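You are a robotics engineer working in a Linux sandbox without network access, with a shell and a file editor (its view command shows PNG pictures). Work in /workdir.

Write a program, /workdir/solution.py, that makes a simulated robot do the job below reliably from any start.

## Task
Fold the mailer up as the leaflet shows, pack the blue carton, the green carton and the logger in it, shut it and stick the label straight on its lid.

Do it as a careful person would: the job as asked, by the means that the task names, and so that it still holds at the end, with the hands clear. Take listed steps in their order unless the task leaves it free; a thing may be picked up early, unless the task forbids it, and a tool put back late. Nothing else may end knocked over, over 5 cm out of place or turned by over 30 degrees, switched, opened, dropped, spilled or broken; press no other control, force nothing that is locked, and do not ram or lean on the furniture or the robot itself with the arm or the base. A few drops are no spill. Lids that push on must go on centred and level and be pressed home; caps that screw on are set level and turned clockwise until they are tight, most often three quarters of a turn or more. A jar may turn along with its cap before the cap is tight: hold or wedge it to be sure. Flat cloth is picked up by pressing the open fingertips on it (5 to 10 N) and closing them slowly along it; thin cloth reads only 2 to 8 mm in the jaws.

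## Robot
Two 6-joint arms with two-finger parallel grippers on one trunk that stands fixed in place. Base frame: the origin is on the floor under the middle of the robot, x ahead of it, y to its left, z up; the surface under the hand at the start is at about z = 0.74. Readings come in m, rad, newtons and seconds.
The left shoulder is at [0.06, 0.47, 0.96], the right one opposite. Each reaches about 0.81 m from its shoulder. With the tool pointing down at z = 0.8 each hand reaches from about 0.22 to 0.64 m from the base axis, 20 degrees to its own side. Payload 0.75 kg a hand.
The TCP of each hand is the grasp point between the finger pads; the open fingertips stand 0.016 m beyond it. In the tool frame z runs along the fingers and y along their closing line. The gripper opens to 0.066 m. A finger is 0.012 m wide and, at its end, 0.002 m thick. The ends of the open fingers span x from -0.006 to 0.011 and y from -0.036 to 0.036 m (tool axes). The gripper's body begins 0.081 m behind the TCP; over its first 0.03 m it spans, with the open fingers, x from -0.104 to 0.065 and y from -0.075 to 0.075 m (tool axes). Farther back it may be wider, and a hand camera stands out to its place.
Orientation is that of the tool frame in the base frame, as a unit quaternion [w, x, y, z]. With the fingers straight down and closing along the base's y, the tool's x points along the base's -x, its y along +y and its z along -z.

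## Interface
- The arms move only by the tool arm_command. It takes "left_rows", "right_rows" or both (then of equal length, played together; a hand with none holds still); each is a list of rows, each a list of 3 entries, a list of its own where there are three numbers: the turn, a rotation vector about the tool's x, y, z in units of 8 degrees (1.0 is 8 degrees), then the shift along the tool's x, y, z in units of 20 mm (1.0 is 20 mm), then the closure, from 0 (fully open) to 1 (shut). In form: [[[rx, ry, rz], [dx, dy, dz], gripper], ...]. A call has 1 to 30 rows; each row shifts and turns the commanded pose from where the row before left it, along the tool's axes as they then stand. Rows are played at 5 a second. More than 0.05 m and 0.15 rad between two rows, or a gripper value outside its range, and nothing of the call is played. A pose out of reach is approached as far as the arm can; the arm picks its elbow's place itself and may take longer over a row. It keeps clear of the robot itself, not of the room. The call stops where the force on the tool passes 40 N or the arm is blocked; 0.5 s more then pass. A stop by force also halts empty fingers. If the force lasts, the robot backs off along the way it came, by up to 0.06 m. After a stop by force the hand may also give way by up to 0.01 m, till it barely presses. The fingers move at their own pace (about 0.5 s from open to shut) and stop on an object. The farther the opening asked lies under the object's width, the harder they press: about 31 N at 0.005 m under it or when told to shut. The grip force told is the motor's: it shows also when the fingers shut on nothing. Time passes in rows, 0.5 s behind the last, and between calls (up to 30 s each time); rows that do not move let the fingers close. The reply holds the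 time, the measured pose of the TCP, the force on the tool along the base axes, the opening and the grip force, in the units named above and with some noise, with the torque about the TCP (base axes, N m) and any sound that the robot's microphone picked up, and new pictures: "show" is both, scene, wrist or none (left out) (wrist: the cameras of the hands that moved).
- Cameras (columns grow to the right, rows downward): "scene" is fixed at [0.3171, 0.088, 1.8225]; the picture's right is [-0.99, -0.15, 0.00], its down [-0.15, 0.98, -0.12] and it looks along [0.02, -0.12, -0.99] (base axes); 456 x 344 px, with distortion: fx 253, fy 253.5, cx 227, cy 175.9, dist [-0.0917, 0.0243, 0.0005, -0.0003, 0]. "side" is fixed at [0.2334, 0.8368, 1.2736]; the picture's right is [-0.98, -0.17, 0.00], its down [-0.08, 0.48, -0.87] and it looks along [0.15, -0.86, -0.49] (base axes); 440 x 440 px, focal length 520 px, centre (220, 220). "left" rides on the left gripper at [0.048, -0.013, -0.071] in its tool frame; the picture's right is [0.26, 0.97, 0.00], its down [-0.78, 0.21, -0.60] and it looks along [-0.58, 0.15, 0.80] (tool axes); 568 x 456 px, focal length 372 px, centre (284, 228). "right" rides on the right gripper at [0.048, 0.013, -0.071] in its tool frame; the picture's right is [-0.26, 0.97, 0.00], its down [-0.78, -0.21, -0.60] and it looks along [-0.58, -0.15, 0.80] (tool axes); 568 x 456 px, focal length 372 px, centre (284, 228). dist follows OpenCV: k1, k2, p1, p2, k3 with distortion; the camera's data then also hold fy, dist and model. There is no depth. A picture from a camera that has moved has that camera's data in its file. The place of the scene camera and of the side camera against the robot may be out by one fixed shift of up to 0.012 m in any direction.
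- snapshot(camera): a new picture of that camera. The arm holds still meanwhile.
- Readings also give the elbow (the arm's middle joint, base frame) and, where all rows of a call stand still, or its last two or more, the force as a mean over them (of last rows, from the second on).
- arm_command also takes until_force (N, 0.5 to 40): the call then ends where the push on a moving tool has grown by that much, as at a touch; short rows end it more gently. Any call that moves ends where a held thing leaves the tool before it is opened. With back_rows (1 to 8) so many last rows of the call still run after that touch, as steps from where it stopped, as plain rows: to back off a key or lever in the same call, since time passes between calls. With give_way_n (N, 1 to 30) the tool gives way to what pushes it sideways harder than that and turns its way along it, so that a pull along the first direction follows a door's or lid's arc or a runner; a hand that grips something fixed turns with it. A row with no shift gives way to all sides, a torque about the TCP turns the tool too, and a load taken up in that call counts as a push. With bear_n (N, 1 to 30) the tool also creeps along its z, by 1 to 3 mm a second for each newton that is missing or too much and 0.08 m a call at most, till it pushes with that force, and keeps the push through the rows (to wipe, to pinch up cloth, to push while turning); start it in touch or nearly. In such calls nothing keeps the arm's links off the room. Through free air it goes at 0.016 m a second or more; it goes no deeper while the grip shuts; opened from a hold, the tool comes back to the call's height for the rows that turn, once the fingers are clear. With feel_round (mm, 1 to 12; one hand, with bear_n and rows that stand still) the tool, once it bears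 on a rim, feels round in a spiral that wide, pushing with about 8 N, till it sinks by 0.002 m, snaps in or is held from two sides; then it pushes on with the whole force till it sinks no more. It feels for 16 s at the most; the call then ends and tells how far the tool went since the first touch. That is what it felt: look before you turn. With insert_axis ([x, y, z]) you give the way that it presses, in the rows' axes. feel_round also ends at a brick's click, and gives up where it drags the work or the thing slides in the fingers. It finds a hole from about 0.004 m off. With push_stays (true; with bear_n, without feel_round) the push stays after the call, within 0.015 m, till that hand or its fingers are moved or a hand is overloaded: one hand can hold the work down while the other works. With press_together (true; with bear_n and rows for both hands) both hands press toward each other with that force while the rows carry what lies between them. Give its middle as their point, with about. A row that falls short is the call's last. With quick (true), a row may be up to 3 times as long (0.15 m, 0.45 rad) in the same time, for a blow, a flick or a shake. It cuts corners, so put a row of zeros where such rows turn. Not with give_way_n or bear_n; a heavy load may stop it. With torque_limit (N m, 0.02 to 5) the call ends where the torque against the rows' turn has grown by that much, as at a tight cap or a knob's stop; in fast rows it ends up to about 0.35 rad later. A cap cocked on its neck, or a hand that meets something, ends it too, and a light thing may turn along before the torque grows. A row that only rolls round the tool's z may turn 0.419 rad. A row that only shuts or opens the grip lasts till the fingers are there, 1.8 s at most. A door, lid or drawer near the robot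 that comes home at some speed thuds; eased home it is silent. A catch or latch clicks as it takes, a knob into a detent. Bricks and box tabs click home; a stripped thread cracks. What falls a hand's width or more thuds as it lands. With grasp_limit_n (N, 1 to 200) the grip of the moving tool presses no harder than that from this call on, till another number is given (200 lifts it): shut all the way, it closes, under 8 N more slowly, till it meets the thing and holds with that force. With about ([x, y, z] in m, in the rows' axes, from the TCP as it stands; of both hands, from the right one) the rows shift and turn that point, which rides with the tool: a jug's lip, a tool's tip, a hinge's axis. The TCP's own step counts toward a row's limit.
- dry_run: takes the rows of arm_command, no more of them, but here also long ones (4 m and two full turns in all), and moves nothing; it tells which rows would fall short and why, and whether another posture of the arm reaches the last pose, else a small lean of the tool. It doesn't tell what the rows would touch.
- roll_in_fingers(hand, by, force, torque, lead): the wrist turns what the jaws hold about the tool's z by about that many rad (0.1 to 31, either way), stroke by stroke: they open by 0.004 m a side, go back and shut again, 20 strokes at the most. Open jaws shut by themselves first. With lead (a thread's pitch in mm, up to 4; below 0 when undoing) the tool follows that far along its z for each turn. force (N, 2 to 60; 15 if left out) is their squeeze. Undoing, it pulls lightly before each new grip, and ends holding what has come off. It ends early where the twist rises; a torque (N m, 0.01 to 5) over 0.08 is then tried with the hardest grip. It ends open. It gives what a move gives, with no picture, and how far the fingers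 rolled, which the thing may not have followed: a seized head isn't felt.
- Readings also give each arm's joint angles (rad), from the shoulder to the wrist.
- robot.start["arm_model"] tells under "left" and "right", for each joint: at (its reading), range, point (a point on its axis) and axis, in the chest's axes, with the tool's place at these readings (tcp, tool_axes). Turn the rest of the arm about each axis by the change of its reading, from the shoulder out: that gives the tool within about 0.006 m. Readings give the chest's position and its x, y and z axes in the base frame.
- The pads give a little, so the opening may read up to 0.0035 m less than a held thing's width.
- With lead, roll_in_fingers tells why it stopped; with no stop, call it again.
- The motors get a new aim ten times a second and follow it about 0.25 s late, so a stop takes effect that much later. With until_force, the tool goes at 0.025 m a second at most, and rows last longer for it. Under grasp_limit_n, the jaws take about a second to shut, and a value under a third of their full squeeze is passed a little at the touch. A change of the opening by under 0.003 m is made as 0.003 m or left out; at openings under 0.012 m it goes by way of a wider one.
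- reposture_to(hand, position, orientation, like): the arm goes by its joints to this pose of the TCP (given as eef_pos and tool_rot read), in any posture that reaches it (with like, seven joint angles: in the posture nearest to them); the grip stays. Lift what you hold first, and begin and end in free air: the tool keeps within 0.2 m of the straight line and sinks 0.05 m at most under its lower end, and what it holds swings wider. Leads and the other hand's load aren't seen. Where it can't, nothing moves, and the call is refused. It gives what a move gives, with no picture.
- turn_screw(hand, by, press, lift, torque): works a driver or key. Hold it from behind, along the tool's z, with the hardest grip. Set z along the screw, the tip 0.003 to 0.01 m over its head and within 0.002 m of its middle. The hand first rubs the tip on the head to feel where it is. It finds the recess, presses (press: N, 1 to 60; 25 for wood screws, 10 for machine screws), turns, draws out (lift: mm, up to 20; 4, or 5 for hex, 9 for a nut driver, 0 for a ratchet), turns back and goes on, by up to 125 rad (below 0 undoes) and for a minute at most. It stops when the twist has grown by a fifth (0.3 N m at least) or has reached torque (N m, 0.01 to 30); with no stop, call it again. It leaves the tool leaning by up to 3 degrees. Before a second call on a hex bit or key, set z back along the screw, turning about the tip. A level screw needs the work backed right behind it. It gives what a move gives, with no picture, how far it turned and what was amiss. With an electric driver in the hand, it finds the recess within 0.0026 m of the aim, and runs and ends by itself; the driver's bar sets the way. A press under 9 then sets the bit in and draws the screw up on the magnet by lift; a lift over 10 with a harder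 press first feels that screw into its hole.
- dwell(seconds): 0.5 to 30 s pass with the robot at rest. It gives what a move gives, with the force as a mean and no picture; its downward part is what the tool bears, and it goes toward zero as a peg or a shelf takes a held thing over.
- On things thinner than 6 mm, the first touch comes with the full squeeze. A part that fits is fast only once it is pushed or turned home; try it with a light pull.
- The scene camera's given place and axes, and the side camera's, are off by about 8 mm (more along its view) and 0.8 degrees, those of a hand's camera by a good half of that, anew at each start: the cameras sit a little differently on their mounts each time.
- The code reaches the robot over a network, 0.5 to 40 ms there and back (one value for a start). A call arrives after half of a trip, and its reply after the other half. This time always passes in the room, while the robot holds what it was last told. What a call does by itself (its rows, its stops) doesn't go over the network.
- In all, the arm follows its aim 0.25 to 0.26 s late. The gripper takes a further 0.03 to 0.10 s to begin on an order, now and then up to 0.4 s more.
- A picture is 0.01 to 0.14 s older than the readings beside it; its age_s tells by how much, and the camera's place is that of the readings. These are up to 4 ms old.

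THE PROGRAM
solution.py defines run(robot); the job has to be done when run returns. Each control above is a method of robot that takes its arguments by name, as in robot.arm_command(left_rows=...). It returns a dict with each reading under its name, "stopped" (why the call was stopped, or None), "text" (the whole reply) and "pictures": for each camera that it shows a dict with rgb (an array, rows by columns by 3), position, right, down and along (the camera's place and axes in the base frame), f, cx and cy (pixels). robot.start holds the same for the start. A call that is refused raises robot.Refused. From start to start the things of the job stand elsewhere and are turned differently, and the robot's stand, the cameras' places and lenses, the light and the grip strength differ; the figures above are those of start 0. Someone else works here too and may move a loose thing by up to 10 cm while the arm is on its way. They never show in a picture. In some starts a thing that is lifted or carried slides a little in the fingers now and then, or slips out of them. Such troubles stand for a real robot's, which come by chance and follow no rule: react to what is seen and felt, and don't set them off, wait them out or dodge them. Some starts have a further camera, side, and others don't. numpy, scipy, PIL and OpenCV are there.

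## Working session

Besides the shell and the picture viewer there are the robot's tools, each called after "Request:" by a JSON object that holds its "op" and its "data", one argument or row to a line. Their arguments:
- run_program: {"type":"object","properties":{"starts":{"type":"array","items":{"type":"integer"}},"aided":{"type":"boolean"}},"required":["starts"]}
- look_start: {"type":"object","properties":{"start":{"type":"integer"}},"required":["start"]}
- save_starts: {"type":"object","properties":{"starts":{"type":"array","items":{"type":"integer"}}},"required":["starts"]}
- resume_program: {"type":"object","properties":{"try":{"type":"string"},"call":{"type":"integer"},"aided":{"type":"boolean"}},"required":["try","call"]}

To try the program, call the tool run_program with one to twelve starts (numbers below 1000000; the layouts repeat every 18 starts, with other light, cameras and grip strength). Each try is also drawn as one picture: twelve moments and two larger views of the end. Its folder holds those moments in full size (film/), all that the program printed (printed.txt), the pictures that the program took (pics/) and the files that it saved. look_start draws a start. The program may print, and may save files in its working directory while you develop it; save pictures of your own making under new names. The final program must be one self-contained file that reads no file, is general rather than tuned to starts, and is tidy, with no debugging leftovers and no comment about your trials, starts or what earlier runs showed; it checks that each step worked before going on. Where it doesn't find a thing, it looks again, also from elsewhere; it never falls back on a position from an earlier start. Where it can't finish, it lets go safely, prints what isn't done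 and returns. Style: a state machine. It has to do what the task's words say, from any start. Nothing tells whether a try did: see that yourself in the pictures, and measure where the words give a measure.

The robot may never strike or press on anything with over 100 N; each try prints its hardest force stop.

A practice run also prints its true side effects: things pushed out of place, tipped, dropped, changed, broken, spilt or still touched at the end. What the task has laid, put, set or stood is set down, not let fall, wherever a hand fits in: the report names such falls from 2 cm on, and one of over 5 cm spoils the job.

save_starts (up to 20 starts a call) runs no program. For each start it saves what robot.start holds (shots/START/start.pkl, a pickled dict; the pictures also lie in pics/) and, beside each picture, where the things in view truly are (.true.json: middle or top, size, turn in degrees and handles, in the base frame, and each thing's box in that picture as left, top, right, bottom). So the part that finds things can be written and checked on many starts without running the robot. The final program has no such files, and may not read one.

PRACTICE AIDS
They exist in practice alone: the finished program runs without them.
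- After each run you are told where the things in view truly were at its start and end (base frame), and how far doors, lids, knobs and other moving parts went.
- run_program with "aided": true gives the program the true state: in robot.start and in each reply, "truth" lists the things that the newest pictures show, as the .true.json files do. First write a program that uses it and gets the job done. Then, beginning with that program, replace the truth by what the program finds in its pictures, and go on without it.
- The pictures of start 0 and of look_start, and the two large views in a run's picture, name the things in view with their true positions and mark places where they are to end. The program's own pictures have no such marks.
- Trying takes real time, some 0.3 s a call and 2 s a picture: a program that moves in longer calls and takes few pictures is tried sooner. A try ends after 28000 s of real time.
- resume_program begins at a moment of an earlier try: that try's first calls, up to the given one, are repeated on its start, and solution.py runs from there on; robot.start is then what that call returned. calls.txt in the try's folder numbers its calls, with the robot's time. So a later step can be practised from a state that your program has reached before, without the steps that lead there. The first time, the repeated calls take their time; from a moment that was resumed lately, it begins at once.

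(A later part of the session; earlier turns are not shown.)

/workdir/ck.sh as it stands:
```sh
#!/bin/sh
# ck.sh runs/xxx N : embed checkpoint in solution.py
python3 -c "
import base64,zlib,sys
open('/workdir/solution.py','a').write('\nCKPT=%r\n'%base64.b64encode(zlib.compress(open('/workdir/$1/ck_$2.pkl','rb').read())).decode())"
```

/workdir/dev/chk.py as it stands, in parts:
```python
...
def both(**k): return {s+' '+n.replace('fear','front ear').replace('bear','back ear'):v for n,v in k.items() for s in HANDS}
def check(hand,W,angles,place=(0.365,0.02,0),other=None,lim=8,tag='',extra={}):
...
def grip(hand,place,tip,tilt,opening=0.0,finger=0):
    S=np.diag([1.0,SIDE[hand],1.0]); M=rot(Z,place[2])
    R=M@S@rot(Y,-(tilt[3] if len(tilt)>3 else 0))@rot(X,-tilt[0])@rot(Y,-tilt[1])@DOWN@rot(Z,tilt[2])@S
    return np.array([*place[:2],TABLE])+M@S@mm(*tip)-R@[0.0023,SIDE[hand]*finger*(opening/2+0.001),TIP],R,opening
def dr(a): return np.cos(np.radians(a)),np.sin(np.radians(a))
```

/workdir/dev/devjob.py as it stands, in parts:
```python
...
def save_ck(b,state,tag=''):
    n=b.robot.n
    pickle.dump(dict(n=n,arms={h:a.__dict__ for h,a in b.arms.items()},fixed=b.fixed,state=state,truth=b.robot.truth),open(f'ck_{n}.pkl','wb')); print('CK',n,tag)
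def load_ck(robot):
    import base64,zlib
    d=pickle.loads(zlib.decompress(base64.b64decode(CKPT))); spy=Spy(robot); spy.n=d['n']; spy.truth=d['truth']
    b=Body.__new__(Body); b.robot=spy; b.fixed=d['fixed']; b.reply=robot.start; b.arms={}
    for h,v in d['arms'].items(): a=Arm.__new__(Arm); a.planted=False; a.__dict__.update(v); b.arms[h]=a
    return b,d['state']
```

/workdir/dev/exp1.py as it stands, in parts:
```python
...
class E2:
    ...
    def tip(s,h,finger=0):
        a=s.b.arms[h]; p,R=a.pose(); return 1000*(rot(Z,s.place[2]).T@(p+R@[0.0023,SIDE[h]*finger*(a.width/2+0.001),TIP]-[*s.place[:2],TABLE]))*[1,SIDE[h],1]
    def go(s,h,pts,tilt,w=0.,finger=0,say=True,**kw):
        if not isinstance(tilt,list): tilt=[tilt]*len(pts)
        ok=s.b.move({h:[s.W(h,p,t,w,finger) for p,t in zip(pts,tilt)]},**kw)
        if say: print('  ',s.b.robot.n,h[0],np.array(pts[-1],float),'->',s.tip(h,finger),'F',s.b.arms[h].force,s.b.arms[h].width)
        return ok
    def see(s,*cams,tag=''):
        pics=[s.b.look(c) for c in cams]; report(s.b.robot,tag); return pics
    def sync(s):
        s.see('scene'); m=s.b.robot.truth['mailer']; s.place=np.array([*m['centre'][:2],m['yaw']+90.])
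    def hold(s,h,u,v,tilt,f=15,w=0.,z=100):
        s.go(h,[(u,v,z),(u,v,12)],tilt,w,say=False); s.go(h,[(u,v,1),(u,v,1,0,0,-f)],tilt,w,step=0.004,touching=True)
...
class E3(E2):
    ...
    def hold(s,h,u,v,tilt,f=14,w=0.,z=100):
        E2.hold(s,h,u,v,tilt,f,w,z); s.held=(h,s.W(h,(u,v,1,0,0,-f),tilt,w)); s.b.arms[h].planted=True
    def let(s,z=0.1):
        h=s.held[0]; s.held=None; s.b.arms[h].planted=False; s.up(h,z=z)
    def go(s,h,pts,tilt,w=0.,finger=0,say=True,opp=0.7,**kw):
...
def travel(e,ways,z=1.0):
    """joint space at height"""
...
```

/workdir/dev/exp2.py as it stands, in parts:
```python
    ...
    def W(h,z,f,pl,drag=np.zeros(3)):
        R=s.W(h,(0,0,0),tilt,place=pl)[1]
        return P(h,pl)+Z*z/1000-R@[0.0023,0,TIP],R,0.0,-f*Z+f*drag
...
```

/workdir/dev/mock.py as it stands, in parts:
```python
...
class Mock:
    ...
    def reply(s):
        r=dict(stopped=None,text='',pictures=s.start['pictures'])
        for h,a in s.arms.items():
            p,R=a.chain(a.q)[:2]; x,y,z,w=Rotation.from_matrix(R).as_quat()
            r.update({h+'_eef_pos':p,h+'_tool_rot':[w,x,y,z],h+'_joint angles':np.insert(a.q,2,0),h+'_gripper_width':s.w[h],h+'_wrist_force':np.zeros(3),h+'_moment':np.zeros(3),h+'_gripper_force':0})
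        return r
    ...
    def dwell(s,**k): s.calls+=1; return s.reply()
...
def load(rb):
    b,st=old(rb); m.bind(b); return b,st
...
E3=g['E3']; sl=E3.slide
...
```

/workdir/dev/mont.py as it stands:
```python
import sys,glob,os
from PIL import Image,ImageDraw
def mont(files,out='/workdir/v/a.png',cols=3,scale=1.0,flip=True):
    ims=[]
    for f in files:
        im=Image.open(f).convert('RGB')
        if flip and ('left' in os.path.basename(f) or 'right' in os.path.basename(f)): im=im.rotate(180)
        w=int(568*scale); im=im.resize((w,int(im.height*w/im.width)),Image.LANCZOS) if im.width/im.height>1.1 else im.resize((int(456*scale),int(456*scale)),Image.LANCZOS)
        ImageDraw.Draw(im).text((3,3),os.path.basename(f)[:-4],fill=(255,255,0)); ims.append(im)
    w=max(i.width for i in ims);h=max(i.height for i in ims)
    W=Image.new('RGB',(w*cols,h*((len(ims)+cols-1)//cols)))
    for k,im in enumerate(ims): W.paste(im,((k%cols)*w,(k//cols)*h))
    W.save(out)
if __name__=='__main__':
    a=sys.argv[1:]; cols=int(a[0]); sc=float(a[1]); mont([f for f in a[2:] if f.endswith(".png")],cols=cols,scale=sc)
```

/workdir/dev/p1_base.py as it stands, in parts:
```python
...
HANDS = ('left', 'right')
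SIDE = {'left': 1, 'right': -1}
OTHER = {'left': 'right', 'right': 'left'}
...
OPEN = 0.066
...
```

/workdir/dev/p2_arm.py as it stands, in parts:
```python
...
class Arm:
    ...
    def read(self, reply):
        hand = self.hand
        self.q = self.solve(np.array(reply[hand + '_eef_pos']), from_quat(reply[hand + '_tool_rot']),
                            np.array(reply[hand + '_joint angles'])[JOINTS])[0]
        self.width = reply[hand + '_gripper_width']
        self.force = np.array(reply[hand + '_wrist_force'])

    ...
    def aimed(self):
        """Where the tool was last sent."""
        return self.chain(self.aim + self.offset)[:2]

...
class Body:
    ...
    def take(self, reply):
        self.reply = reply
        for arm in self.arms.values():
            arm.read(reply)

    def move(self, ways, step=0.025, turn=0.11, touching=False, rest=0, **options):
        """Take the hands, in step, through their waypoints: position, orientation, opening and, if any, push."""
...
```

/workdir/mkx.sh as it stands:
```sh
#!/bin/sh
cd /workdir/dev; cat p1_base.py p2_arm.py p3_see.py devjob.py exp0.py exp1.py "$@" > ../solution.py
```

View /workdir/v/a.png

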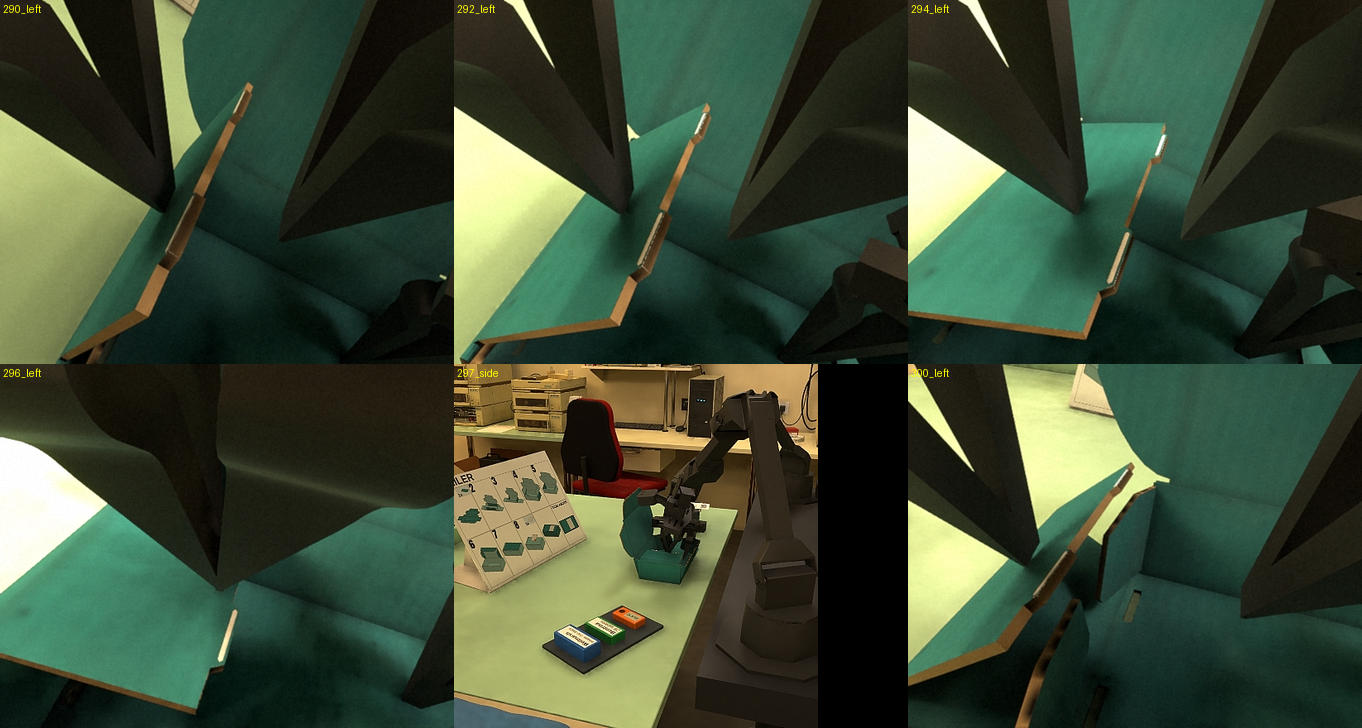

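```bash
cd /workdir && cat dev/t22.py; cat > dev/e25.py <<'EOF'
U=-6
def lift(a):
    R=np.interp(a,(0,20,60,90),(114.8,113,98,95)); c,s=dr(a); H=np.interp(a,(20,50),(6,0)); V=np.interp(a,(0,6),(0,1.4))
    return (U,95.8+R*c+1.4*s,np.interp(a,(0,10),(-1.5,-2))+R*s,0,-H*c-V*s,-H*s+V*c),(np.interp(a,(0,25),(5,22)),np.interp(a,(20,70),(0,10)),0),OPEN,1
def over(b):
    c,s=dr(b); r=np.interp(b,(0,90,180),(38,38,40)); hv=np.interp(b,(20,100),(95.8,89.2)); hz=np.interp(b,(20,100),(62,57))
    v,z=hv-r*s+2.4*c,hz+r*c+2.4*s; L=np.interp(b,(70,90,120,150),(30,25,10,0))
    w=np.clip(((np.interp(b,(60,85),(103,97.5))-v)/dr(L)[0]-2)/1000,0,OPEN) if b>55 else 0.052
    return (U,v,z,0,-3*max(c,0)-np.interp(b,(60,90,130),(0,1.5,0)),-3*s),(L,np.interp(b,(0,60),(10,17)),0),w,-1
def roll(e,h):
    b=e.b; o=OTHER[h]; HT=(8,0,-90); T=(5,0,0)
    def sweep(f,L,look=True,**k):
        P=[f(a) for a in L]; e.go(h,[p[0] for p in P],[p[1] for p in P],[p[2] for p in P],P[0][3],touching=True,step=0.006,opp=0.5,**k)
        if look: e.see(h)
    e.travel({o:e.W(o,(-10,50,110),HT,0.04),h:e.W(h,(U,217,90),T,OPEN,1)})
    e.hold(o,-10,50,HT,16,0.04); e.sync()
    e.go(h,[(U,216,10)],T,OPEN,1,say=False)
    e.go(h,[(U,216,0),(U,216,-1,0,0,-3)],T,OPEN,1,step=0.002,touching=True,say=False); z0=e.tip(h,1)[2]
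    e.go(h,[(U,216,z0,0,0,-1),(U,211,z0,0,-2,-1),(U,211,z0,0,-6,0)],T,OPEN,1,step=0.002,touching=True,rest=1,say=False)
    sweep(lift,[2,4,8,14,20,30,40,50,60,70,80,90,96]); b.take(b.robot.dwell(seconds=5)); e.see(h)
    T=(30,10,0)
    e.go(h,[(U,130,88),(U,170,70),(U,190,75),(U,235,85)],[(22,10,0)]*3+[T],OPEN,1,step=0.012); e.see(h)
    e.go(h,[(U,190,100),(U,185,62)],T,0.052,-1); e.see(h,'side'); save_ck(b,e.place)
    e.go(h,[(U,150,92),(U,125,96,0,-2,0)],T,0.052,-1,touching=True,step=0.008); e.see(h)
    for L in ([0,15,30],[45,60],[70,80],[90,100],[110,120],[130,140,150],[160,170]): sweep(over,L)
    p,R=b.arms[h].aimed(); e.go(h,[(U,86.8,17)],(0,17,0),0.0094,-1,touching=True); e.see(h)
    p,R=b.arms[h].aimed(); b.move({h:[(p,R,0.0)]},rest=4,touching=True); print(b.arms[h].width,b.reply[h+'_gripper_force']); e.see(h,'side'); save_ck(b,e.place)
    b.move({h:[(p,R,0.03)]},rest=2,touching=True); e.see(h)
    b.move({h:[(p+0.08*Z,R,0.03)]}); e.let(); e.see(h,'side'); e.sync()
def run(robot):
    b,place=load_ck(robot); e=E3(b,place); e.sync()
    roll(e,'left'); save_ck(b,e.place)
EOF
cat > dev/t23.py <<'EOF'
exec(open('/workdir/dev/chk.py').read()); exec(open('/workdir/dev/e25.py').read())
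for pl in ((0.365,0.02,0),(0.365,0.02,-15)):
  for h in HANDS:
    pl=(pl[0],pl[1],pl[2]*SIDE[h]); H=grip(OTHER[h],pl,(-10,50,2),(8,0,-90),0.04)
    for b in (0,30,60,80,100,120,150,175):
        t,T,w,f=over(b); A={'front':75,'back':75,'tuck':15,**both(fear=90,bear=90),h+' outer':90,h+' top':min(b,90),h+' inner':max(b-90,0)}
        check(h,grip(h,pl,t[:3],T,w,f),A,pl,H,tag='%d w%.0f'%(b,w*1000))
EOF
python3 dev/t23.py; ./mkx.sh exp2.py e25.py && ./ck.sh runs/045_start17 222 && python3 dev/mock.py; grep -n "222" runs/045_start17/printed.txt | tail -2; tail -3 runs/045_start17/calls.txt; head -3 runs/046_start17/calls.txt; grep -n "^ *26[6-9]" runs/046_start17/calls.txt
```

```text
exec(open('/workdir/dev/chk.py').read())
U=-8
def lift(a):
    R=np.interp(a,(0,20,60,90),(114.8,113,98,95)); c,s=dr(a)
    return (U,95.8+R*c+1.4*s,np.interp(a,(0,10),(0,-1))+R*s),(np.interp(a,(0,25),(5,22)),np.interp(a,(20,70),(0,8)),0),np.interp(a,(50,90),(OPEN,0.035)),1
def over(b):
    c,s=dr(b); r=np.interp(b,(0,90),(39,46))
    return (U,95.8-r*s+1.4*c,56.4+r*c+1.4*s),(np.interp(b,(0,60,85),(22,20,8)),np.interp(b,(0,85),(8,14)),0),np.interp(b,(0,60,85),(0.035,0.03,0)),1
def down(b):
    c,s=dr(b); v=89.2-40*s+1.4*c; return (U,v,56.4+40*c+1.4*s),(0,17,0),(np.interp(b,(90,120,150),(114,110,99))-v)/1000,-1
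for pl in ((0.36,0.02,0),):
  A={'front':76,'back':80,'tuck':15,**both(fear=80,bear=80)}; h='left'
  H=grip(OTHER[h],pl,(-10,50,3),(8,0,-90),0.04); check(OTHER[h],H,{**A,'right outer':90,'right top':90,'right inner':90},pl,lim=15,tag='hold')
  for a in (0,25,60,90): check(h,grip(h,pl,*lift(a)),{**A,'left outer':a,**({'left front ear':90,'left back ear':90} if a>60 else {})},pl,H,tag=f'a{a}',lim=15)
  A.update({'left outer':90,'left front ear':90,'left back ear':90})
  for b in (30,60,85): check(h,grip(h,pl,*over(b)),{**A,'left top':b},pl,H,tag=f'o{b}',lim=15)
  for b in (90,120,150,178): check(h,grip(h,pl,*down(b)),{**A,'left top':90,'left inner':b-90},pl,H,tag=f'd{b}',lim=15)
  print()
0 w52 l reach 0.348  q [0.8 0.4 0. ]   Linner:-0[f-1 z14 @-9,196]
30 w52 l reach 0.352  q [0.8 0.3 0.1]   Linner:1[f-1 z17 @-12,193]
60 w47 l reach 0.357  q [0.8 0.1 0.2]   Louter:4[f+1 z19 @-7,150] Ltop:6[f+1 z21 @-4,151] Linner:1[f-1 z17 @-9,193]
80 w48 l reach 0.367  q [0.5 0.1 0.5]   Lfear:4[f+1 z19 @-81,142] Louter:1[f+1 z16 @-10,138] Ltop:8[f+1 z9 @-1,151] Linner:1[f-1 z17 @-9,193]
100 w47 l reach 0.387  q [-0.1  0.3  1.1]   Lfear:2[f+1 z18 @-74,142] Louter:0[f+1 z16 @-10,129] Linner:1[f-1 z17 @-9,196]
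120 w42 l reach 0.414  q [-0.3  0.5  1.2]   Lfear:2[f+1 z18 @-69,142] Louter:-0[f+1 z16 @-10,126] Ltop:6[f+1 z-4 @-1,151] Linner:1[f-1 z17 @-9,196] HAND:19[body z-62 @-38,-4]
150 w28 l reach 0.438  q [-0.4  0.7  1.3] low 89  Lfear:3[f+1 z19 @-60,142] Louter:-0[f+1 z15 @-4,120] Ltop:3[f+1 z-12 @-2,151] Linner:1[f-1 z16 @-9,196] HAND:9[body z-72 @-38,-1]
175 w12 l reach 0.431  q [-0.4  0.7  1.3] low 82  Lfear:3[f+1 z16 @-57,137] Louter:-0[f+1 z16 @-10,111] Ltop:3[f+1 z-19 @-2,151] Linner:1[f-1 z16 @-6,196] HAND:15[body z-69 @-38,-0]
0 w52 r reach 0.375  q [0.7 0.4 0.2]   Rinner:-0[f+1 z15 @-9,-195]
30 w52 r reach 0.381  q [0.6 0.3 0.4]   Rinner:1[f+1 z16 @-12,-195]
60 w47 r reach 0.387  q [0.4 0.2 0.6]   Router:4[f-1 z20 @-10,-148] Rtop:6[f-1 z21 @-4,-151] Rinner:1[f+1 z17 @-9,-192]
80 w48 r reach 0.398  q [0.2 0.2 0.9]   Rfear:4[f-1 z19 @-81,-142] Router:1[f-1 z17 @-4,-139] Rtop:8[f-1 z9 @-1,-151] Rinner:1[f+1 z16 @-12,-195]
100 w47 r reach 0.419  q [-0.2  0.4  1.2]   Rfear:2[f-1 z18 @-74,-142] Router:-0[f-1 z15 @-10,-130] Rinner:0[f+1 z16 @-9,-195]
120 w42 r reach 0.447  q [-0.3  0.6  1.3]   Rfear:2[f-1 z18 @-69,-142] Router:-0[f-1 z16 @-7,-127] Rtop:6[f-1 z-4 @-1,-151] Rinner:1[f+1 z16 @-9,-195] HAND:19[body z-62 @-38,4]
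150 w28 r reach 0.472  q [-0.4  0.8  1.3] low 89  Rfear:3[f-1 z19 @-60,-142] Router:-0[f-1 z16 @-10,-118] Rtop:3[f-1 z-12 @-2,-151] Rinner:1[f+1 z17 @-3,-195] HAND:9[body z-72 @-38,1]
175 w12 r reach 0.465  q [-0.4  0.8  1.3] low 82  Rfear:3[f-1 z16 @-57,-137] Router:-0[f-1 z16 @-7,-112] Rtop:3[f-1 z-19 @-2,-151] Rinner:1[f+1 z16 @-3,-195] HAND:15[body z-67 @-29,0]
0 w52 l reach 0.394  q [ 0.8  0.6 -0.2]   Linner:-0[f-1 z14 @-9,196]
30 w52 l reach 0.389  q [ 0.8  0.5 -0.2]   Linner:1[f-1 z17 @-12,193]
60 w47 l reach 0.385  q [ 0.9  0.4 -0.3]   Louter:4[f+1 z19 @-7,150] Ltop:6[f+1 z21 @-4,151] Linner:1[f-1 z17 @-9,193]
80 w48 l reach 0.391  q [ 0.8  0.3 -0.2]   Lfear:4[f+1 z19 @-81,142] Louter:1[f+1 z16 @-10,138] Ltop:8[f+1 z9 @-1,151] Linner:1[f-1 z17 @-9,193]
100 w47 l reach 0.404  q [0.4 0.4 0.3]   Lfear:2[f+1 z18 @-74,142] Louter:0[f+1 z16 @-10,129] Linner:1[f-1 z17 @-9,196]
120 w42 l reach 0.422  q [-0.1  0.5  0.7]   Lfear:2[f+1 z18 @-69,142] Louter:-0[f+1 z16 @-10,126] Ltop:6[f+1 z-4 @-1,151] Linner:1[f-1 z17 @-9,196] HAND:19[body z-62 @-38,-4]
150 w28 l reach 0.440  q [-0.3  0.6  0.9] low 89  Lfear:3[f+1 z19 @-60,142] Louter:-0[f+1 z15 @-4,120] Ltop:3[f+1 z-12 @-2,151] Linner:1[f-1 z16 @-9,196] HAND:9[body z-72 @-38,-1]
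175 w12 l reach 0.435  q [-0.3  0.6  0.9] low 82  Lfear:3[f+1 z16 @-57,137] Louter:-0[f+1 z16 @-10,111] Ltop:3[f+1 z-19 @-2,151] Linner:1[f-1 z16 @-6,196] HAND:15[body z-68 @-33,-0]
0 w52 r reach 0.418  q [ 0.7  0.6 -0.1]   Rinner:-0[f+1 z15 @-9,-195]
30 w52 r reach 0.415  q [ 0.8  0.5 -0.1]   Rinner:1[f+1 z16 @-12,-195]
60 w47 r reach 0.412  q [ 0.8  0.4 -0.1]   Router:4[f-1 z20 @-10,-148] Rtop:6[f-1 z21 @-4,-151] Rinner:1[f+1 z17 @-9,-192]
80 w48 r reach 0.419  q [0.7 0.4 0. ]   Rfear:4[f-1 z19 @-81,-142] Router:1[f-1 z17 @-4,-139] Rtop:8[f-1 z9 @-1,-151] Rinner:1[f+1 z16 @-12,-195]
100 w47 r reach 0.434  q [0.3 0.4 0.4]   Rfear:2[f-1 z18 @-74,-142] Router:-0[f-1 z15 @-10,-130] Rinner:0[f+1 z16 @-9,-195]
120 w42 r reach 0.454  q [-0.1  0.5  0.8]   Rfear:2[f-1 z18 @-69,-142] Router:-0[f-1 z16 @-7,-127] Rtop:6[f-1 z-4 @-1,-151] Rinner:1[f+1 z16 @-9,-195] HAND:19[body z-62 @-38,4]
150 w28 r reach 0.472  q [-0.3  0.7  0.9] low 89  Rfear:3[f-1 z19 @-60,-142] Router:-0[f-1 z16 @-10,-118] Rtop:3[f-1 z-12 @-2,-151] Rinner:1[f+1 z17 @-3,-195] HAND:9[body z-72 @-38,1]
175 w12 r reach 0.467  q [-0.3  0.7  0.9] low 82  Rfear:3[f-1 z16 @-57,-137] Router:-0[f-1 z16 @-7,-112] Rtop:3[f-1 z-19 @-2,-151] Rinner:1[f+1 z16 @-3,-195] HAND:15[body z-67 @-29,0]
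mock ok 47 calls 182 rows
 near limit (24, 'left') [0.8 0.3 2.1 0.9 0.2 0.2]
 near limit (26, 'left') [0.8 0.4 2.  0.5 0.2 0.5]
24:[222]  Lbear=79 Lfear=81 Ltop=1 Rbear=79 Rfear=78 | [0.364, 0.022, 0.742] 0.0 tilt 0
25:CK 222 
220 343.4 s snapshot
221 343.4 s snapshot
222 343.4 s snapshot
1 4.2 s arm_command
2 4.2 s snapshot
3 4.2 s snapshot
266:266 387.4 s snapshot
```

Request:
{"op": "resume_program", "data": {
  "try": "045_start17",
  "call": 222,
  "aided": true
}}

```text
start 17: the program ran to its end; ended at 400 s after 47 calls; force stops 0; side effects: none; picture: runs/047_start17/film.png
truly, at the start (base frame, m): mailer middle [0.34, 0.048, 0.741], turned -90.0 degrees; blue carton middle [0.439, 0.474, 0.763], turned -26.0 degrees; mailer inside top [0.344, 0.048, 0.743], turned -90.0 degrees; green carton middle [0.406, 0.407, 0.758], turned -26.0 degrees; logger middle [0.374, 0.342, 0.757], turned -26.0 degrees; label middle [0.359, -0.316, 0.815], turned -83.0 degrees; mailer front wall middle [0.258, 0.048, 0.741], turned to -0.0 degrees (shut 90.0, open 0.0); mailer right front ear middle [0.26, -0.068, 0.741], turned to -0.0 degrees (shut 90.0, open 0.0); mailer right outer wall middle [0.34, -0.075, 0.741], turned to -0.0 degrees (shut 90.0, open 0.0); mailer right wall top middle [0.34, -0.106, 0.741], turned to 0.0 degrees (shut 90.0, open 0.0); mailer back wall middle [0.421, 0.049, 0.741], turned to -0.0 degrees (shut 90.0, open 0.0); mailer right inner wall middle [0.34, -0.136, 0.741], turned to 0.0 degrees (shut 90.0, open 0.0); mailer right back ear middle [0.42, -0.067, 0.741], turned to 0.0 degrees (shut 90.0, open 0.0); mailer left front ear middle [0.259, 0.164, 0.741], turned to -0.0 degrees (shut 90.0, open 0.0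); mailer left outer wall middle [0.339, 0.172, 0.741], turned to -0.0 degrees (shut 90.0, open 0.0); mailer left wall top middle [0.339, 0.203, 0.741], turned to 0.0 degrees (shut 90.0, open 0.0)
truly, at the end (base frame, m): mailer middle [0.366, 0.022, 0.741], turned -91.0 degrees; blue carton middle [0.439, 0.474, 0.763], turned -26.0 degrees; mailer inside top [0.37, 0.021, 0.743], turned -91.0 degrees; green carton middle [0.406, 0.407, 0.758], turned -26.0 degrees; logger middle [0.374, 0.342, 0.757], turned -26.0 degrees; label middle [0.359, -0.316, 0.815], turned -83.0 degrees; mailer left inner wall middle [0.367, 0.13, 0.809], turned to 61.2 degrees (shut 90.0, open 0.0); mailer left wall top middle [0.367, 0.15, 0.789], turned to 27.4 degrees (shut 90.0, open 0.0); mailer left front ear middle [0.328, 0.118, 0.773], turned to 81.1 degrees (shut 90.0, open 0.0); mailer left outer wall middle [0.367, 0.134, 0.764], turned to 53.6 degrees (shut 90.0, open 0.0); mailer left back ear middle [0.407, 0.118, 0.773], turned to 79.1 degrees (shut 90.0, open 0.0); mailer right front ear middle [0.325, -0.076, 0.773], turned to 77.5 degrees (shut 90.0, open 0.0); mailer left lid wing middle [0.453, 0.125, 0.845], turned to 0.3 degrees (shut 90.0, open 0.0); mailer right back ear middle [0.404, -0.076, 0.773], turned to 78.9 degrees (shut 90.0, open 0.0); mailer right lid wing middle [0.451, -0.084, 0.845], turned to 0.3 degrees (shut 90.0, open 0.0); mailer lid middle [0.452, 0.02, 0.844], turned to 0.2 degrees (shut 90.0, open 0.0)
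truly, parts that move: mailer front wall turns from 90 (shut) to 0 (open) degrees: -0 at the start, -0 to 76.3 on the way, 73.6 at the end; mailer right front ear turns from 90 (shut) to 0 (open) degrees: -0 at the start, -0 to 77.5 on the way, 77.5 at the end; mailer right outer wall turns from 90 (shut) to 0 (open) degrees: -0 at the start, -0 to 0.1 on the way, 0 at the end; mailer right wall top turns from 90 (shut) to 0 (open) degrees: 0 at the start, 0 to 0.1 on the way, 0.1 at the end; mailer back wall turns from 90 (shut) to 0 (open) degrees: -0 at the start, -0 to 72.5 on the way, 72.4 at the end; mailer right inner wall turns from 90 (shut) to 0 (open) degrees: 0 at the start, 0 to 0.4 on the way, 0.4 at the end; mailer right back ear turns from 90 (shut) to 0 (open) degrees: 0 at the start, 0 to 78.9 on the way, 78.9 at the end; mailer left front ear turns from 90 (shut) to 0 (open) degrees: -0 at the start, -0 to 107.2 on the way, 81.1 at the end
  78.1 95.5  0.  -2.6 -1.5] -> [-7.7 76.5 95.4] F [-4.   5.1  4.3] w51.7 | H [-12.3  49.8   2.4] [-1.1 -3.1 25.3]
[245]  back=72 front=74 Lbear=95 Lfear=96 Linner=9 Louter=92 Ltop=17 Rbear=79 Rfear=78 | [0.365, 0.021, 0.741] -1.0 tilt 0
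   246 l [-6.  60.8 80.6  0.  -1.5 -2.6] -> [-8.  59.4 80.3] F [-2.   5.   4.6] w45.7 | H [-12.3  49.8   2.3] [ 2.5  3.4 25.8]
[247]  back=72 front=74 Lbear=103 Lfear=105 Linner=12 Louter=94 Ltop=40 Rbear=79 Rfear=78 | [0.365, 0.021, 0.741] -1.0 tilt 0
   248 l [-6.  53.8 67.2  0.  -1.5 -3. ] -> [-7.9 52.2 67. ] F [-4.6  5.1  5.5] w49.0 | H [-12.3  49.8   2.3] [ 2.6  3.1 24.1]
[249]  back=72 front=74 Lbear=107 Lfear=106 Linner=20 Louter=94 Ltop=55 Rbear=79 Rfear=78 | [0.365, 0.021, 0.741] -1.0 tilt 0
   250 l [-6.  51.1 52.7  0.  -1.1 -3. ] -> [-7.5 49.8 52.2] F [-4.6  6.   3.5] w48.8 | H [-12.3  49.8   2.3] [ 1.7  1.9 25.1]
[251]  back=72 front=74 Lbear=108 Lfear=107 Linner=41 Louter=94 Ltop=58 Rbear=79 Rfear=78 | [0.365, 0.021, 0.741] -1.0 tilt 0
   252 l [-6.  54.5 39.7  0.  -0.4 -2.6] -> [-6.3 54.3 40.8] F [-4.8  7.3  7.9] w40.0 | H [-12.3  49.9   2.3] [ 2.8  3.4 24.5]
[253]  back=72 front=74 Lbear=106 Lfear=107 Linner=71 Louter=95 Ltop=49 Rbear=79 Rfear=78 | [0.365, 0.021, 0.741] -1.0 tilt 0
   254 l [-6.  67.5 24.1  0.   0.  -1.5] -> [-5.7 63.  32.8] F [-10.6  10.5  19.5] w30.7 | H [-12.1  50.    2.2] [ 1.7  2.6 24.9]
[255]  back=72 front=73 Lbear=99 Lfear=99 Linner=97 Louter=93 Ltop=40 Rbear=79 Rfear=78 | [0.365, 0.021, 0.741] -1.0 tilt 0
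   256 l [-6.  79.9 18.2  0.   0.  -0.5] -> [-5.8 67.7 33.5] F [-0.9 -2.3 13.4] w26.8 | H [-12.1  50.    2.2] [ 1.6  2.8 26.9]
[257]  back=72 front=73 Lbear=95 Lfear=95 Linner=106 Louter=91 Ltop=36 Rbear=79 Rfear=78 | [0.365, 0.021, 0.741] -1.0 tilt 0
   258 l [-6.  86.8 17. ] -> [-5.9 70.3 33.6] F [-2.7 -1.3 11.4] w25.2 | H [-12.1  50.    2.3] [-4.8 -4.8 23.5]
[259]  back=72 front=73 Lbear=89 Lfear=89 Linner=110 Louter=89 Ltop=35 Rbear=79 Rfear=78 | [0.365, 0.021, 0.741] -1.0 tilt 0
0.025 29.0
[262]  back=72 front=74 Lbear=89 Lfear=89 Linner=111 Louter=89 Ltop=34 Rbear=79 Rfear=78 | [0.365, 0.021, 0.741] -1.0 tilt 0
CK 262 
[264]  back=72 front=74 Lbear=89 Lfear=89 Linner=107 Louter=89 Ltop=35 Rbear=79 Rfear=78 | [0.365, 0.021, 0.741] -1.0 tilt 0
[268]  back=72 front=74 Lbear=79 Lfear=81 Linner=61 Louter=54 Ltop=27 Rbear=79 Rfear=78 | [0.366, 0.022, 0.741] -1.0 tilt 0
[269]  Lbear=79 Lfear=81 Linner=61 Louter=54 Ltop=27 Rbear=79 Rfear=78 | [0.366, 0.022, 0.741] -1.0 tilt 0
CK 269
```

```bash
cd /workdir && head -16 runs/047_start17/printed.txt | cut -c1-200; ls runs/047_start17/pics/*.png | tr '\n' ' ' | sed 's#runs/047_start17/pics/##g'; python3 dev/mont.py 3 0.8 $(ls runs/047_start17/pics/*left.png | tail -9 | head -8) $(ls runs/047_start17/pics/*side.png | tail -2 | head -1)
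```

```text
[223]  Lbear=79 Lfear=81 Ltop=1 Rbear=79 Rfear=78 | [0.364, 0.022, 0.742] 0.0 tilt 0
   227 r [-10.  50.   1.   0.   0. -16.] -> [-12.7  49.5   2.3] F [ 4.1  5.4 26.2] w40.0
[228]  back=72 front=76 Lbear=79 Lfear=81 Ltop=1 Rbear=79 Rfear=78 tuck=15 | [0.364, 0.022, 0.741] 0.0 tilt 0
   233 l [-6.  87.3 92.5  0.  -1.4 -0.1] -> [-5.  85.7 93.1] F [-5.   7.5  1. ] w65.8 | H [-12.3  49.8   2.3] [ 0.2 -0.8 24.6]
[234]  back=72 front=75 Lbear=79 Lfear=89 Linner=7 Louter=89 Ltop=14 Rbear=79 Rfear=78 | [0.365, 0.021, 0.741] -1.0 tilt 0
[236]  back=72 front=75 Lfear=90 Linner=6 Louter=90 Ltop=13 Rbear=79 Rfear=78 | [0.365, 0.021, 0.741] -1.0 tilt 0
   237 l [ -6. 235.  85.] -> [ -5.7 234.6  84.8] F [ 6.2 -3.6 -3.4] w65.8 | H [-12.3  49.8   2.3] [ 1.5  3.1 26.9]
[238]  back=72 front=75 Linner=1 Louter=49 Ltop=7 Rbear=79 Rfear=78 | [0.365, 0.021, 0.741] -1.0 tilt 0
   239 l [ -6. 185.  62.] -> [ -6.7 186.4  61.8] F [0.6 0.9 4.1] w51.7 | H [-12.3  49.8   2.3] [ 2.2  3.1 25.8]
[241]  back=72 front=75 Lfear=81 Linner=1 Louter=49 Ltop=7 Rbear=79 Rfear=78 | [0.365, 0.021, 0.741] -1.0 tilt 0
CK 241 
   242 l [ -6. 125.  96.   0.  -2.   0.] -> [ -6.5 122.5  97.9] F [-5.5  5.   2.2] w51.7 | H [-12.3  49.8   2.4] [-2.4 -4.5 26. ]
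[243]  back=72 front=75 Lfear=83 Linner=2 Louter=71 Ltop=9 Rbear=79 Rfear=78 | [0.365, 0.021, 0.741] -1.0 tilt 0
   244 l [-6.  78.1 95.5  0.  -2.6 -1.5] -> [-7.7 76.5 95.4] F [-4.   5.1  4.3] w51.7 | H [-12.3  49.8   2.4] [-1.1 -3.1 25.3]
[245]  back=72 front=74 Lbear=95 Lfear=96 Linner=9 Louter=92 Ltop=17 Rbear=79 Rfear=78 | [0.365, 0.021, 0.741] -1.0 tilt 0
   246 l [-6.  60.8 80.6  0.  -1.5 -2.6] -> [-8.  59.4 80.3] F [-2.   5.   4.6] w45.7 | H [-12.3  49.8   2.3] [ 2.5  3.4 25.8]
271_scene.png 272_scene.png 277_scene.png 283_left.png 285_left.png 288_left.png 290_left.png 291_side.png 293_left.png 295_left.png 297_left.png 299_left.png 301_left.png 303_left.png 305_left.png 307_left.png 309_left.png 311_left.png 312_side.png 314_left.png 318_left.png 319_side.png 320_scene.png 
```

View /workdir/v/a.png

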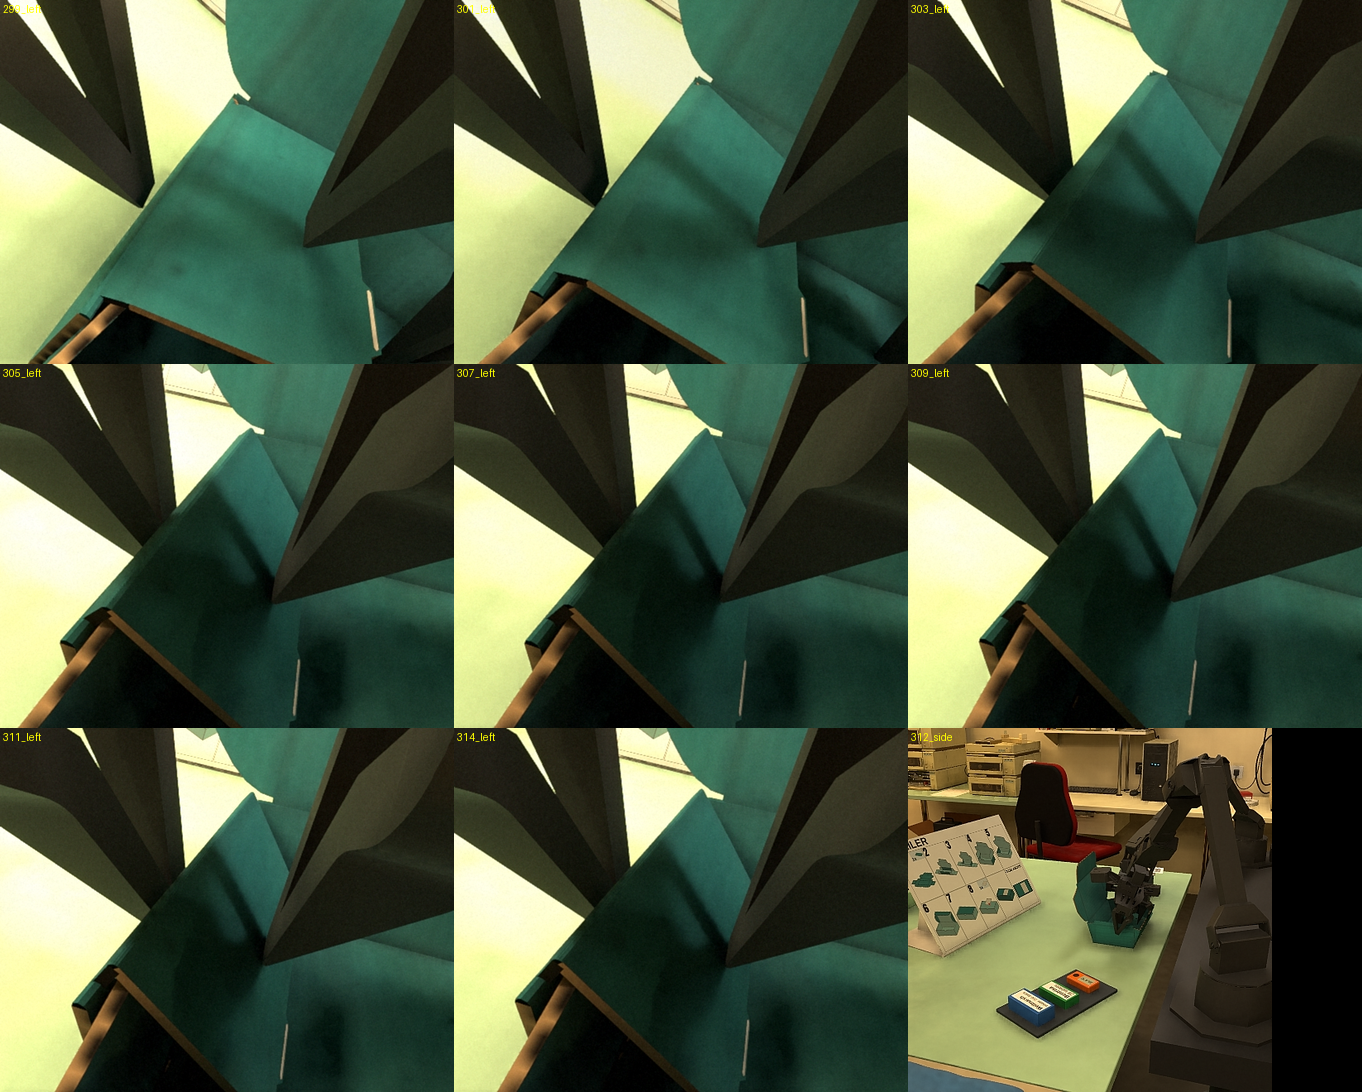

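```bash
cd /workdir && grep -H -E "(front|back)=1[2-9][0-9]" runs/*/printed.txt | sed 's#runs/##; s#_start17/printed.txt##' | cut -c1-110 | head -60; grep -B1 -A3 -E "front=1[2-9]" runs/034_start17/printed.txt | cut -c1-170
```

```text
034:[67]  front=130 | [0.375, 0.023, 0.741] -1.0 tilt 0
034:[69]  front=132 | [0.375, 0.023, 0.741] -1.0 tilt 0
   66 l [-25.7  70.   32.7   2.    0.   -2.2] -> [-28.3  65.6  33.1] F [-8.1  3.6  6.2] w66.0 | H [19.2 57.4  1.5] [ 3.3  1.4 23.9]
[67]  front=130 | [0.375, 0.023, 0.741] -1.0 tilt 0
[69]  front=132 | [0.375, 0.023, 0.741] -1.0 tilt 0
   70 l [-80.  70. 100.] -> [-79.3  69.3  99.7] F [-0.1 -0.4 -6.1] w66.0 | H [19.2 57.5  1.5] [-2.6 -2.9 22.8]
[73]  front=77 | [0.375, 0.023, 0.742] -1.0 tilt 0
[74]  front=77 | [0.375, 0.023, 0.742] -1.0 tilt 0
```

```bash
cd /workdir && python3 - <<'EOF'
import json,glob
d=json.load(open(sorted(glob.glob('shots/17/pics/*scene*.true.json'))[0]))
L=d if isinstance(d,list) else d.get('things',d)
for t in L[:40]:
    if any(k in t['name'] for k in ('front wall','left front ear','left wall top','left inner','mailer lid','tuck','left lid')) or t['name']=='mailer': print(t)
EOF
```

```text
{'name': 'mailer', 'centre': [0.34, 0.048, 0.741], 'size': [0.191, 0.108, 0.003], 'yaw': -90.0, 'tilt': 0, 'foot_top_z': [0.74, 0.743], 'box': [192, 198, 254, 232]}
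{'name': 'mailer front wall', 'centre': [0.258, 0.048, 0.741], 'moves': 'turns', 'axis': [0.0, 1.0, 0.0], 'pivot': [0.286, 0.048, 0.741], 'now': -0.0, 'shut_open': [90.0, 0.0], 'box': [192, 231, 254, 250]}
{'name': 'mailer left front ear', 'centre': [0.259, 0.164, 0.741], 'handles': [[0.263, 0.183, 0.741]], 'moves': 'turns', 'axis': [1.0, 0.0, 0.0], 'pivot': [0.257, 0.141, 0.741], 'now': -0.0, 'shut_open': [90.0, 0.0], 'box': [177, 232, 193, 248]}
{'name': 'mailer left wall top', 'centre': [0.339, 0.203, 0.741], 'moves': 'turns', 'axis': [1.0, 0.0, 0.0], 'pivot': [0.339, 0.199, 0.741], 'now': 0.0, 'shut_open': [90.0, 0.0], 'box': [173, 199, 178, 230]}
```

```bash
cd /workdir && sed -n 1,60p runs/034_start17/printed.txt | tail -26 | cut -c1-170; for r in 029 030 031 032 033 040 041; do echo == $r; grep -E "back=|lid=" runs/${r}_start17/printed.txt | cut -c1-100 | tail -8; done; ls runs | tail -25 | tr '\n' ' '; ls runs/032_start17
```

```text
[48]  front=20 | [0.375, 0.023, 0.741] 0.0 tilt 0
CK 48 
   49 l [-115.5   70.     7. ] -> [-115.6   68.9    8.4] F [-3.7  2.8  3.4] w66.0 | H [19.4 57.   1.6] [-2.4 -2.4 23.8]
   50 l [-102.5   70.     7.     6.     0.     0. ] -> [-103.8   68.6    7.1] F [-10.2   3.1  -3.1] w66.0 | H [19.3 57.1  1.6] [ 4.7  1.  24.1]
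[51]  front=21 | [0.375, 0.023, 0.741] 0.0 tilt 0
   52 l [-97.5  70.   16.3   5.    0.    2. ] -> [-99.   67.2  16.4] F [-7.3  2.1 -2.9] w66.0 | H [19.2 57.4  1.7] [-1.1 -6.  21. ]
[53]  front=32 | [0.375, 0.023, 0.741] -1.0 tilt 0
   54 l [-91.7  70.   23.1   5.    0.    2. ] -> [-92.   66.6  23.8] F [-7.3  1.7 -5.3] w66.0 | H [19.2 57.1  1.6] [ 9.6  8.9 23.7]
[55]  front=43 | [0.375, 0.023, 0.741] -1.0 tilt 0
   56 l [-82.4  70.   27.9   5.    0.    2. ] -> [-81.8  65.3  31. ] F [-7.2  2.6 -4.7] w66.0 | H [19.2 57.2  1.6] [ 9.5  8.2 23.9]
[57]  front=57 | [0.375, 0.023, 0.741] -1.0 tilt 0
   58 l [-69.   70.   38.5   2.8   0.    1. ] -> [-72.2  66.   37.3] F [-3.9 -2.1 -9.8] w66.0 | H [19.1 57.3  1.6] [-3.5 -7.1 23.2]
[59]  front=69 | [0.375, 0.023, 0.741] -1.0 tilt 0
   60 l [-55.4  70.   41.4   3.    0.    0. ] -> [-58.   66.2  41.7] F [-10.1   6.2   3.4] w66.0 | H [19.2 57.4  1.6] [ 0.8 -1.6 22.7]
[61]  front=86 | [0.375, 0.023, 0.741] -1.0 tilt 0
   62 l [-41.6  70.   42.5   2.8   0.   -1. ] -> [-46.4  66.2  41.3] F [-10.7   5.4   2.5] w66.0 | H [19.2 57.4  1.5] [ 0.6 -1.2 22.3]
[63]  front=102 | [0.375, 0.023, 0.741] -1.0 tilt 0
   64 l [-32.2  70.   38.    2.5   0.   -1.7] -> [-35.9  65.8  37.9] F [-9.3  4.2  3.7] w66.0 | H [19.2 57.4  1.5] [ 7.9  7.2 23.7]
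[65]  front=118 | [0.375, 0.023, 0.741] -1.0 tilt 0
   66 l [-25.7  70.   32.7   2.    0.   -2.2] -> [-28.3  65.6  33.1] F [-8.1  3.6  6.2] w66.0 | H [19.2 57.4  1.5] [ 3.3  1.4 23.9]
[67]  front=130 | [0.375, 0.023, 0.741] -1.0 tilt 0
[69]  front=132 | [0.375, 0.023, 0.741] -1.0 tilt 0
   70 l [-80.  70. 100.] -> [-79.3  69.3  99.7] F [-0.1 -0.4 -6.1] w66.0 | H [19.2 57.5  1.5] [-2.6 -2.9 22.8]
[73]  front=77 | [0.375, 0.023, 0.742] -1.0 tilt 0
[74]  front=77 | [0.375, 0.023, 0.742] -1.0 tilt 0
CK 74 
== 029
[81]  back=27 Lwing=17 lid=1 | [0.342, 0.027, 0.741] 17.0 tilt 0
[98]  back=22 Lfear=2 Louter=2 Rwing=-6 | [0.365, 0.02, 0.745] 4.0 tilt 2
[101]  back=43 Lfear=4 Louter=4 lid=2 Rwing=11 | [0.365, 0.02, 0.749] 4.0 tilt 5
[104]  Lbear=-2 Lfear=4 Louter=4 lid=5 Rwing=25 | [0.365, 0.02, 0.75] 4.0 tilt 5
[107]  Lbear=-4 Lfear=4 Louter=4 lid=6 Rwing=35 | [0.364, 0.02, 0.75] 3.0 tilt 5
== 030
[109]  Lfear=1 Linner=2 Lwing=17 Louter=2 Ltop=2 lid=8 | [0.365, 0.017, 0.756] -4.0 tilt 6
[112]  Lbear=-2 Lfear=2 Linner=1 Lwing=17 Louter=3 Ltop=2 lid=8 | [0.365, 0.017, 0.753] -4.0 tilt 6
[115]  Lbear=-1 Lfear=1 Linner=1 Lwing=17 Ltop=-1 lid=7 | [0.365, 0.017, 0.742] -4.0 tilt 0
[118]  Lbear=-3 Lfear=1 Linner=1 Lwing=17 Ltop=-1 lid=21 | [0.365, 0.017, 0.742] -4.0 tilt 0
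[121]  Lbear=-6 Linner=1 Lwing=17 Ltop=-1 lid=41 | [0.365, 0.017, 0.742] -4.0 tilt 0
[124]  Lbear=-8 Linner=1 Lwing=17 Ltop=-1 lid=53 | [0.365, 0.017, 0.742] -4.0 tilt 0
[127]  Lbear=-1 Lfear=1 Linner=1 Lwing=17 Ltop=-1 lid=24 Rbear=-1 | [0.366, 0.016, 0.742] -4.0 tilt 
[128]  Lbear=-1 Lfear=1 Linner=1 Lwing=17 Ltop=-1 lid=24 Rbear=-1 | [0.366, 0.016, 0.742] -4.0 tilt 
== 031
[106]  back=25 Lbear=1 Lfear=2 Linner=1 Lwing=17 Louter=3 Ltop=1 lid=2 | [0.365, 0.017, 0.75] -4.0 t
[110]  Lbear=-2 Lfear=2 Linner=1 Lwing=17 Louter=2 Ltop=1 lid=6 | [0.365, 0.017, 0.752] -4.0 tilt 5
[114]  back=61 Lbear=-1 Lfear=1 Linner=1 Lwing=17 Ltop=-1 lid=1 | [0.365, 0.017, 0.742] -4.0 tilt 0
[118]  Lbear=-2 Lfear=1 Linner=1 Lwing=17 Ltop=-1 lid=12 | [0.365, 0.017, 0.742] -4.0 tilt 0
[124]  back=68 Lbear=-1 Lfear=1 Lwing=17 Ltop=-1 lid=1 Rbear=-1 | [0.366, 0.016, 0.741] -4.0 tilt 0
[125]  Lbear=-1 Lfear=1 Lwing=17 Ltop=-1 lid=1 Rbear=-1 | [0.366, 0.016, 0.741] -4.0 tilt 0
== 032
[107]  back=48 Lbear=-1 Lfear=1 Linner=1 Lwing=17 Ltop=-1 lid=1 Rbear=-1 | [0.365, 0.017, 0.742] -4.
[112]  Lbear=-1 Lfear=1 Linner=1 Lwing=17 Ltop=-1 lid=1 Rbear=-1 | [0.366, 0.017, 0.742] -4.0 tilt 0
[117]  Lbear=-1 Lfear=1 Linner=1 Lwing=17 Ltop=-1 lid=1 Rbear=-1 | [0.366, 0.017, 0.742] -4.0 tilt 0
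[122]  Lbear=-1 Lfear=1 Linner=1 Lwing=17 Ltop=-1 lid=1 Rbear=-1 | [0.366, 0.017, 0.742] -3.0 tilt 0
[128]  Lbear=-1 Lfear=1 Linner=1 Lwing=17 Ltop=-1 lid=1 Rbear=-1 | [0.366, 0.017, 0.742] -3.0 tilt 0
[131]  Lbear=-1 Lfear=1 Linner=1 Lwing=17 Ltop=-1 lid=1 Rbear=-1 | [0.366, 0.017, 0.742] -3.0 tilt 0
[137]  Lbear=-1 Lfear=1 Lwing=17 lid=1 Rbear=-1 | [0.366, 0.017, 0.742] -4.0 tilt 0
[138]  Lbear=-1 Lfear=1 Lwing=17 lid=1 Rbear=-1 | [0.366, 0.017, 0.742] -4.0 tilt 0
== 033
== 040
[118]  lid=2 Rbear=1 Rinner=2 Router=2 Rtop=2 tuck=13 | [0.325, 0.033, 0.754] 21.0 tilt 6
[121]  lid=3 Rbear=1 Rinner=7 Router=2 Rtop=7 tuck=13 | [0.327, 0.028, 0.784] 22.0 tilt 17
[124]  lid=12 Rbear=1 Rinner=6 Router=2 Rtop=7 tuck=13 | [0.304, 0.023, 0.78] 28.0 tilt 15
[127]  Lbear=-1 Lwing=3 lid=10 Rinner=6 Router=2 Rtop=6 tuck=13 | [0.305, 0.024, 0.777] 28.0 tilt 14
[130]  Lbear=-2 Lwing=2 lid=8 Rbear=-2 Rinner=4 Rwing=-22 Router=2 Rtop=6 tuck=13 | [0.304, 0.025, 0
[133]  front=76 Lwing=1 lid=16 Rbear=-6 Rinner=4 Router=2 Rtop=6 tuck=13 | [0.304, 0.025, 0.772] 28.
[139]  back=115 front=76 Lbear=-2 Lwing=1 lid=4 Rbear=-1 Rwing=-5 tuck=13 | [0.307, 0.029, 0.741] 25
[140]  Lwing=1 lid=4 Rbear=-1 Rwing=-5 tuck=13 | [0.307, 0.029, 0.741] 25.0 tilt 0
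== 041
[129]  back=36 front=76 lid=1 Rtop=1 tuck=15 | [0.329, 0.032, 0.741] 19.0 tilt 0
[133]  lid=1 tuck=15 | [0.329, 0.032, 0.742] 19.0 tilt 0
[136]  lid=4 Rinner=1 Router=2 tuck=15 | [0.329, 0.032, 0.748] 19.0 tilt 3
[139]  lid=8 Router=2 Rtop=1 tuck=15 | [0.329, 0.032, 0.748] 19.0 tilt 4
[142]  lid=8 tuck=15 | [0.329, 0.032, 0.741] 19.0 tilt 0
[145]  front=76 lid=9 tuck=15 | [0.329, 0.032, 0.741] 19.0 tilt 0
[151]  back=77 front=76 lid=1 Rbear=-1 tuck=15 | [0.329, 0.033, 0.742] 19.0 tilt 0
[152]  lid=1 Rbear=-1 tuck=15 | [0.329, 0.033, 0.742] 19.0 tilt 0
023_start17 024_start17 025_start17 026_start17 027_start17 028_start17 029_start17 030_start17 031_start17 032_start17 033_start17 034_start17 035_start17 036_start17 037_start17 038_start17 039_start17 040_start17 041_start17 042_start17 043_start17 044_start17 045_start17 046_start17 047_start17 calls.txt
ck_138.pkl
film
film.png
pics
printed.txt
solution.py
```

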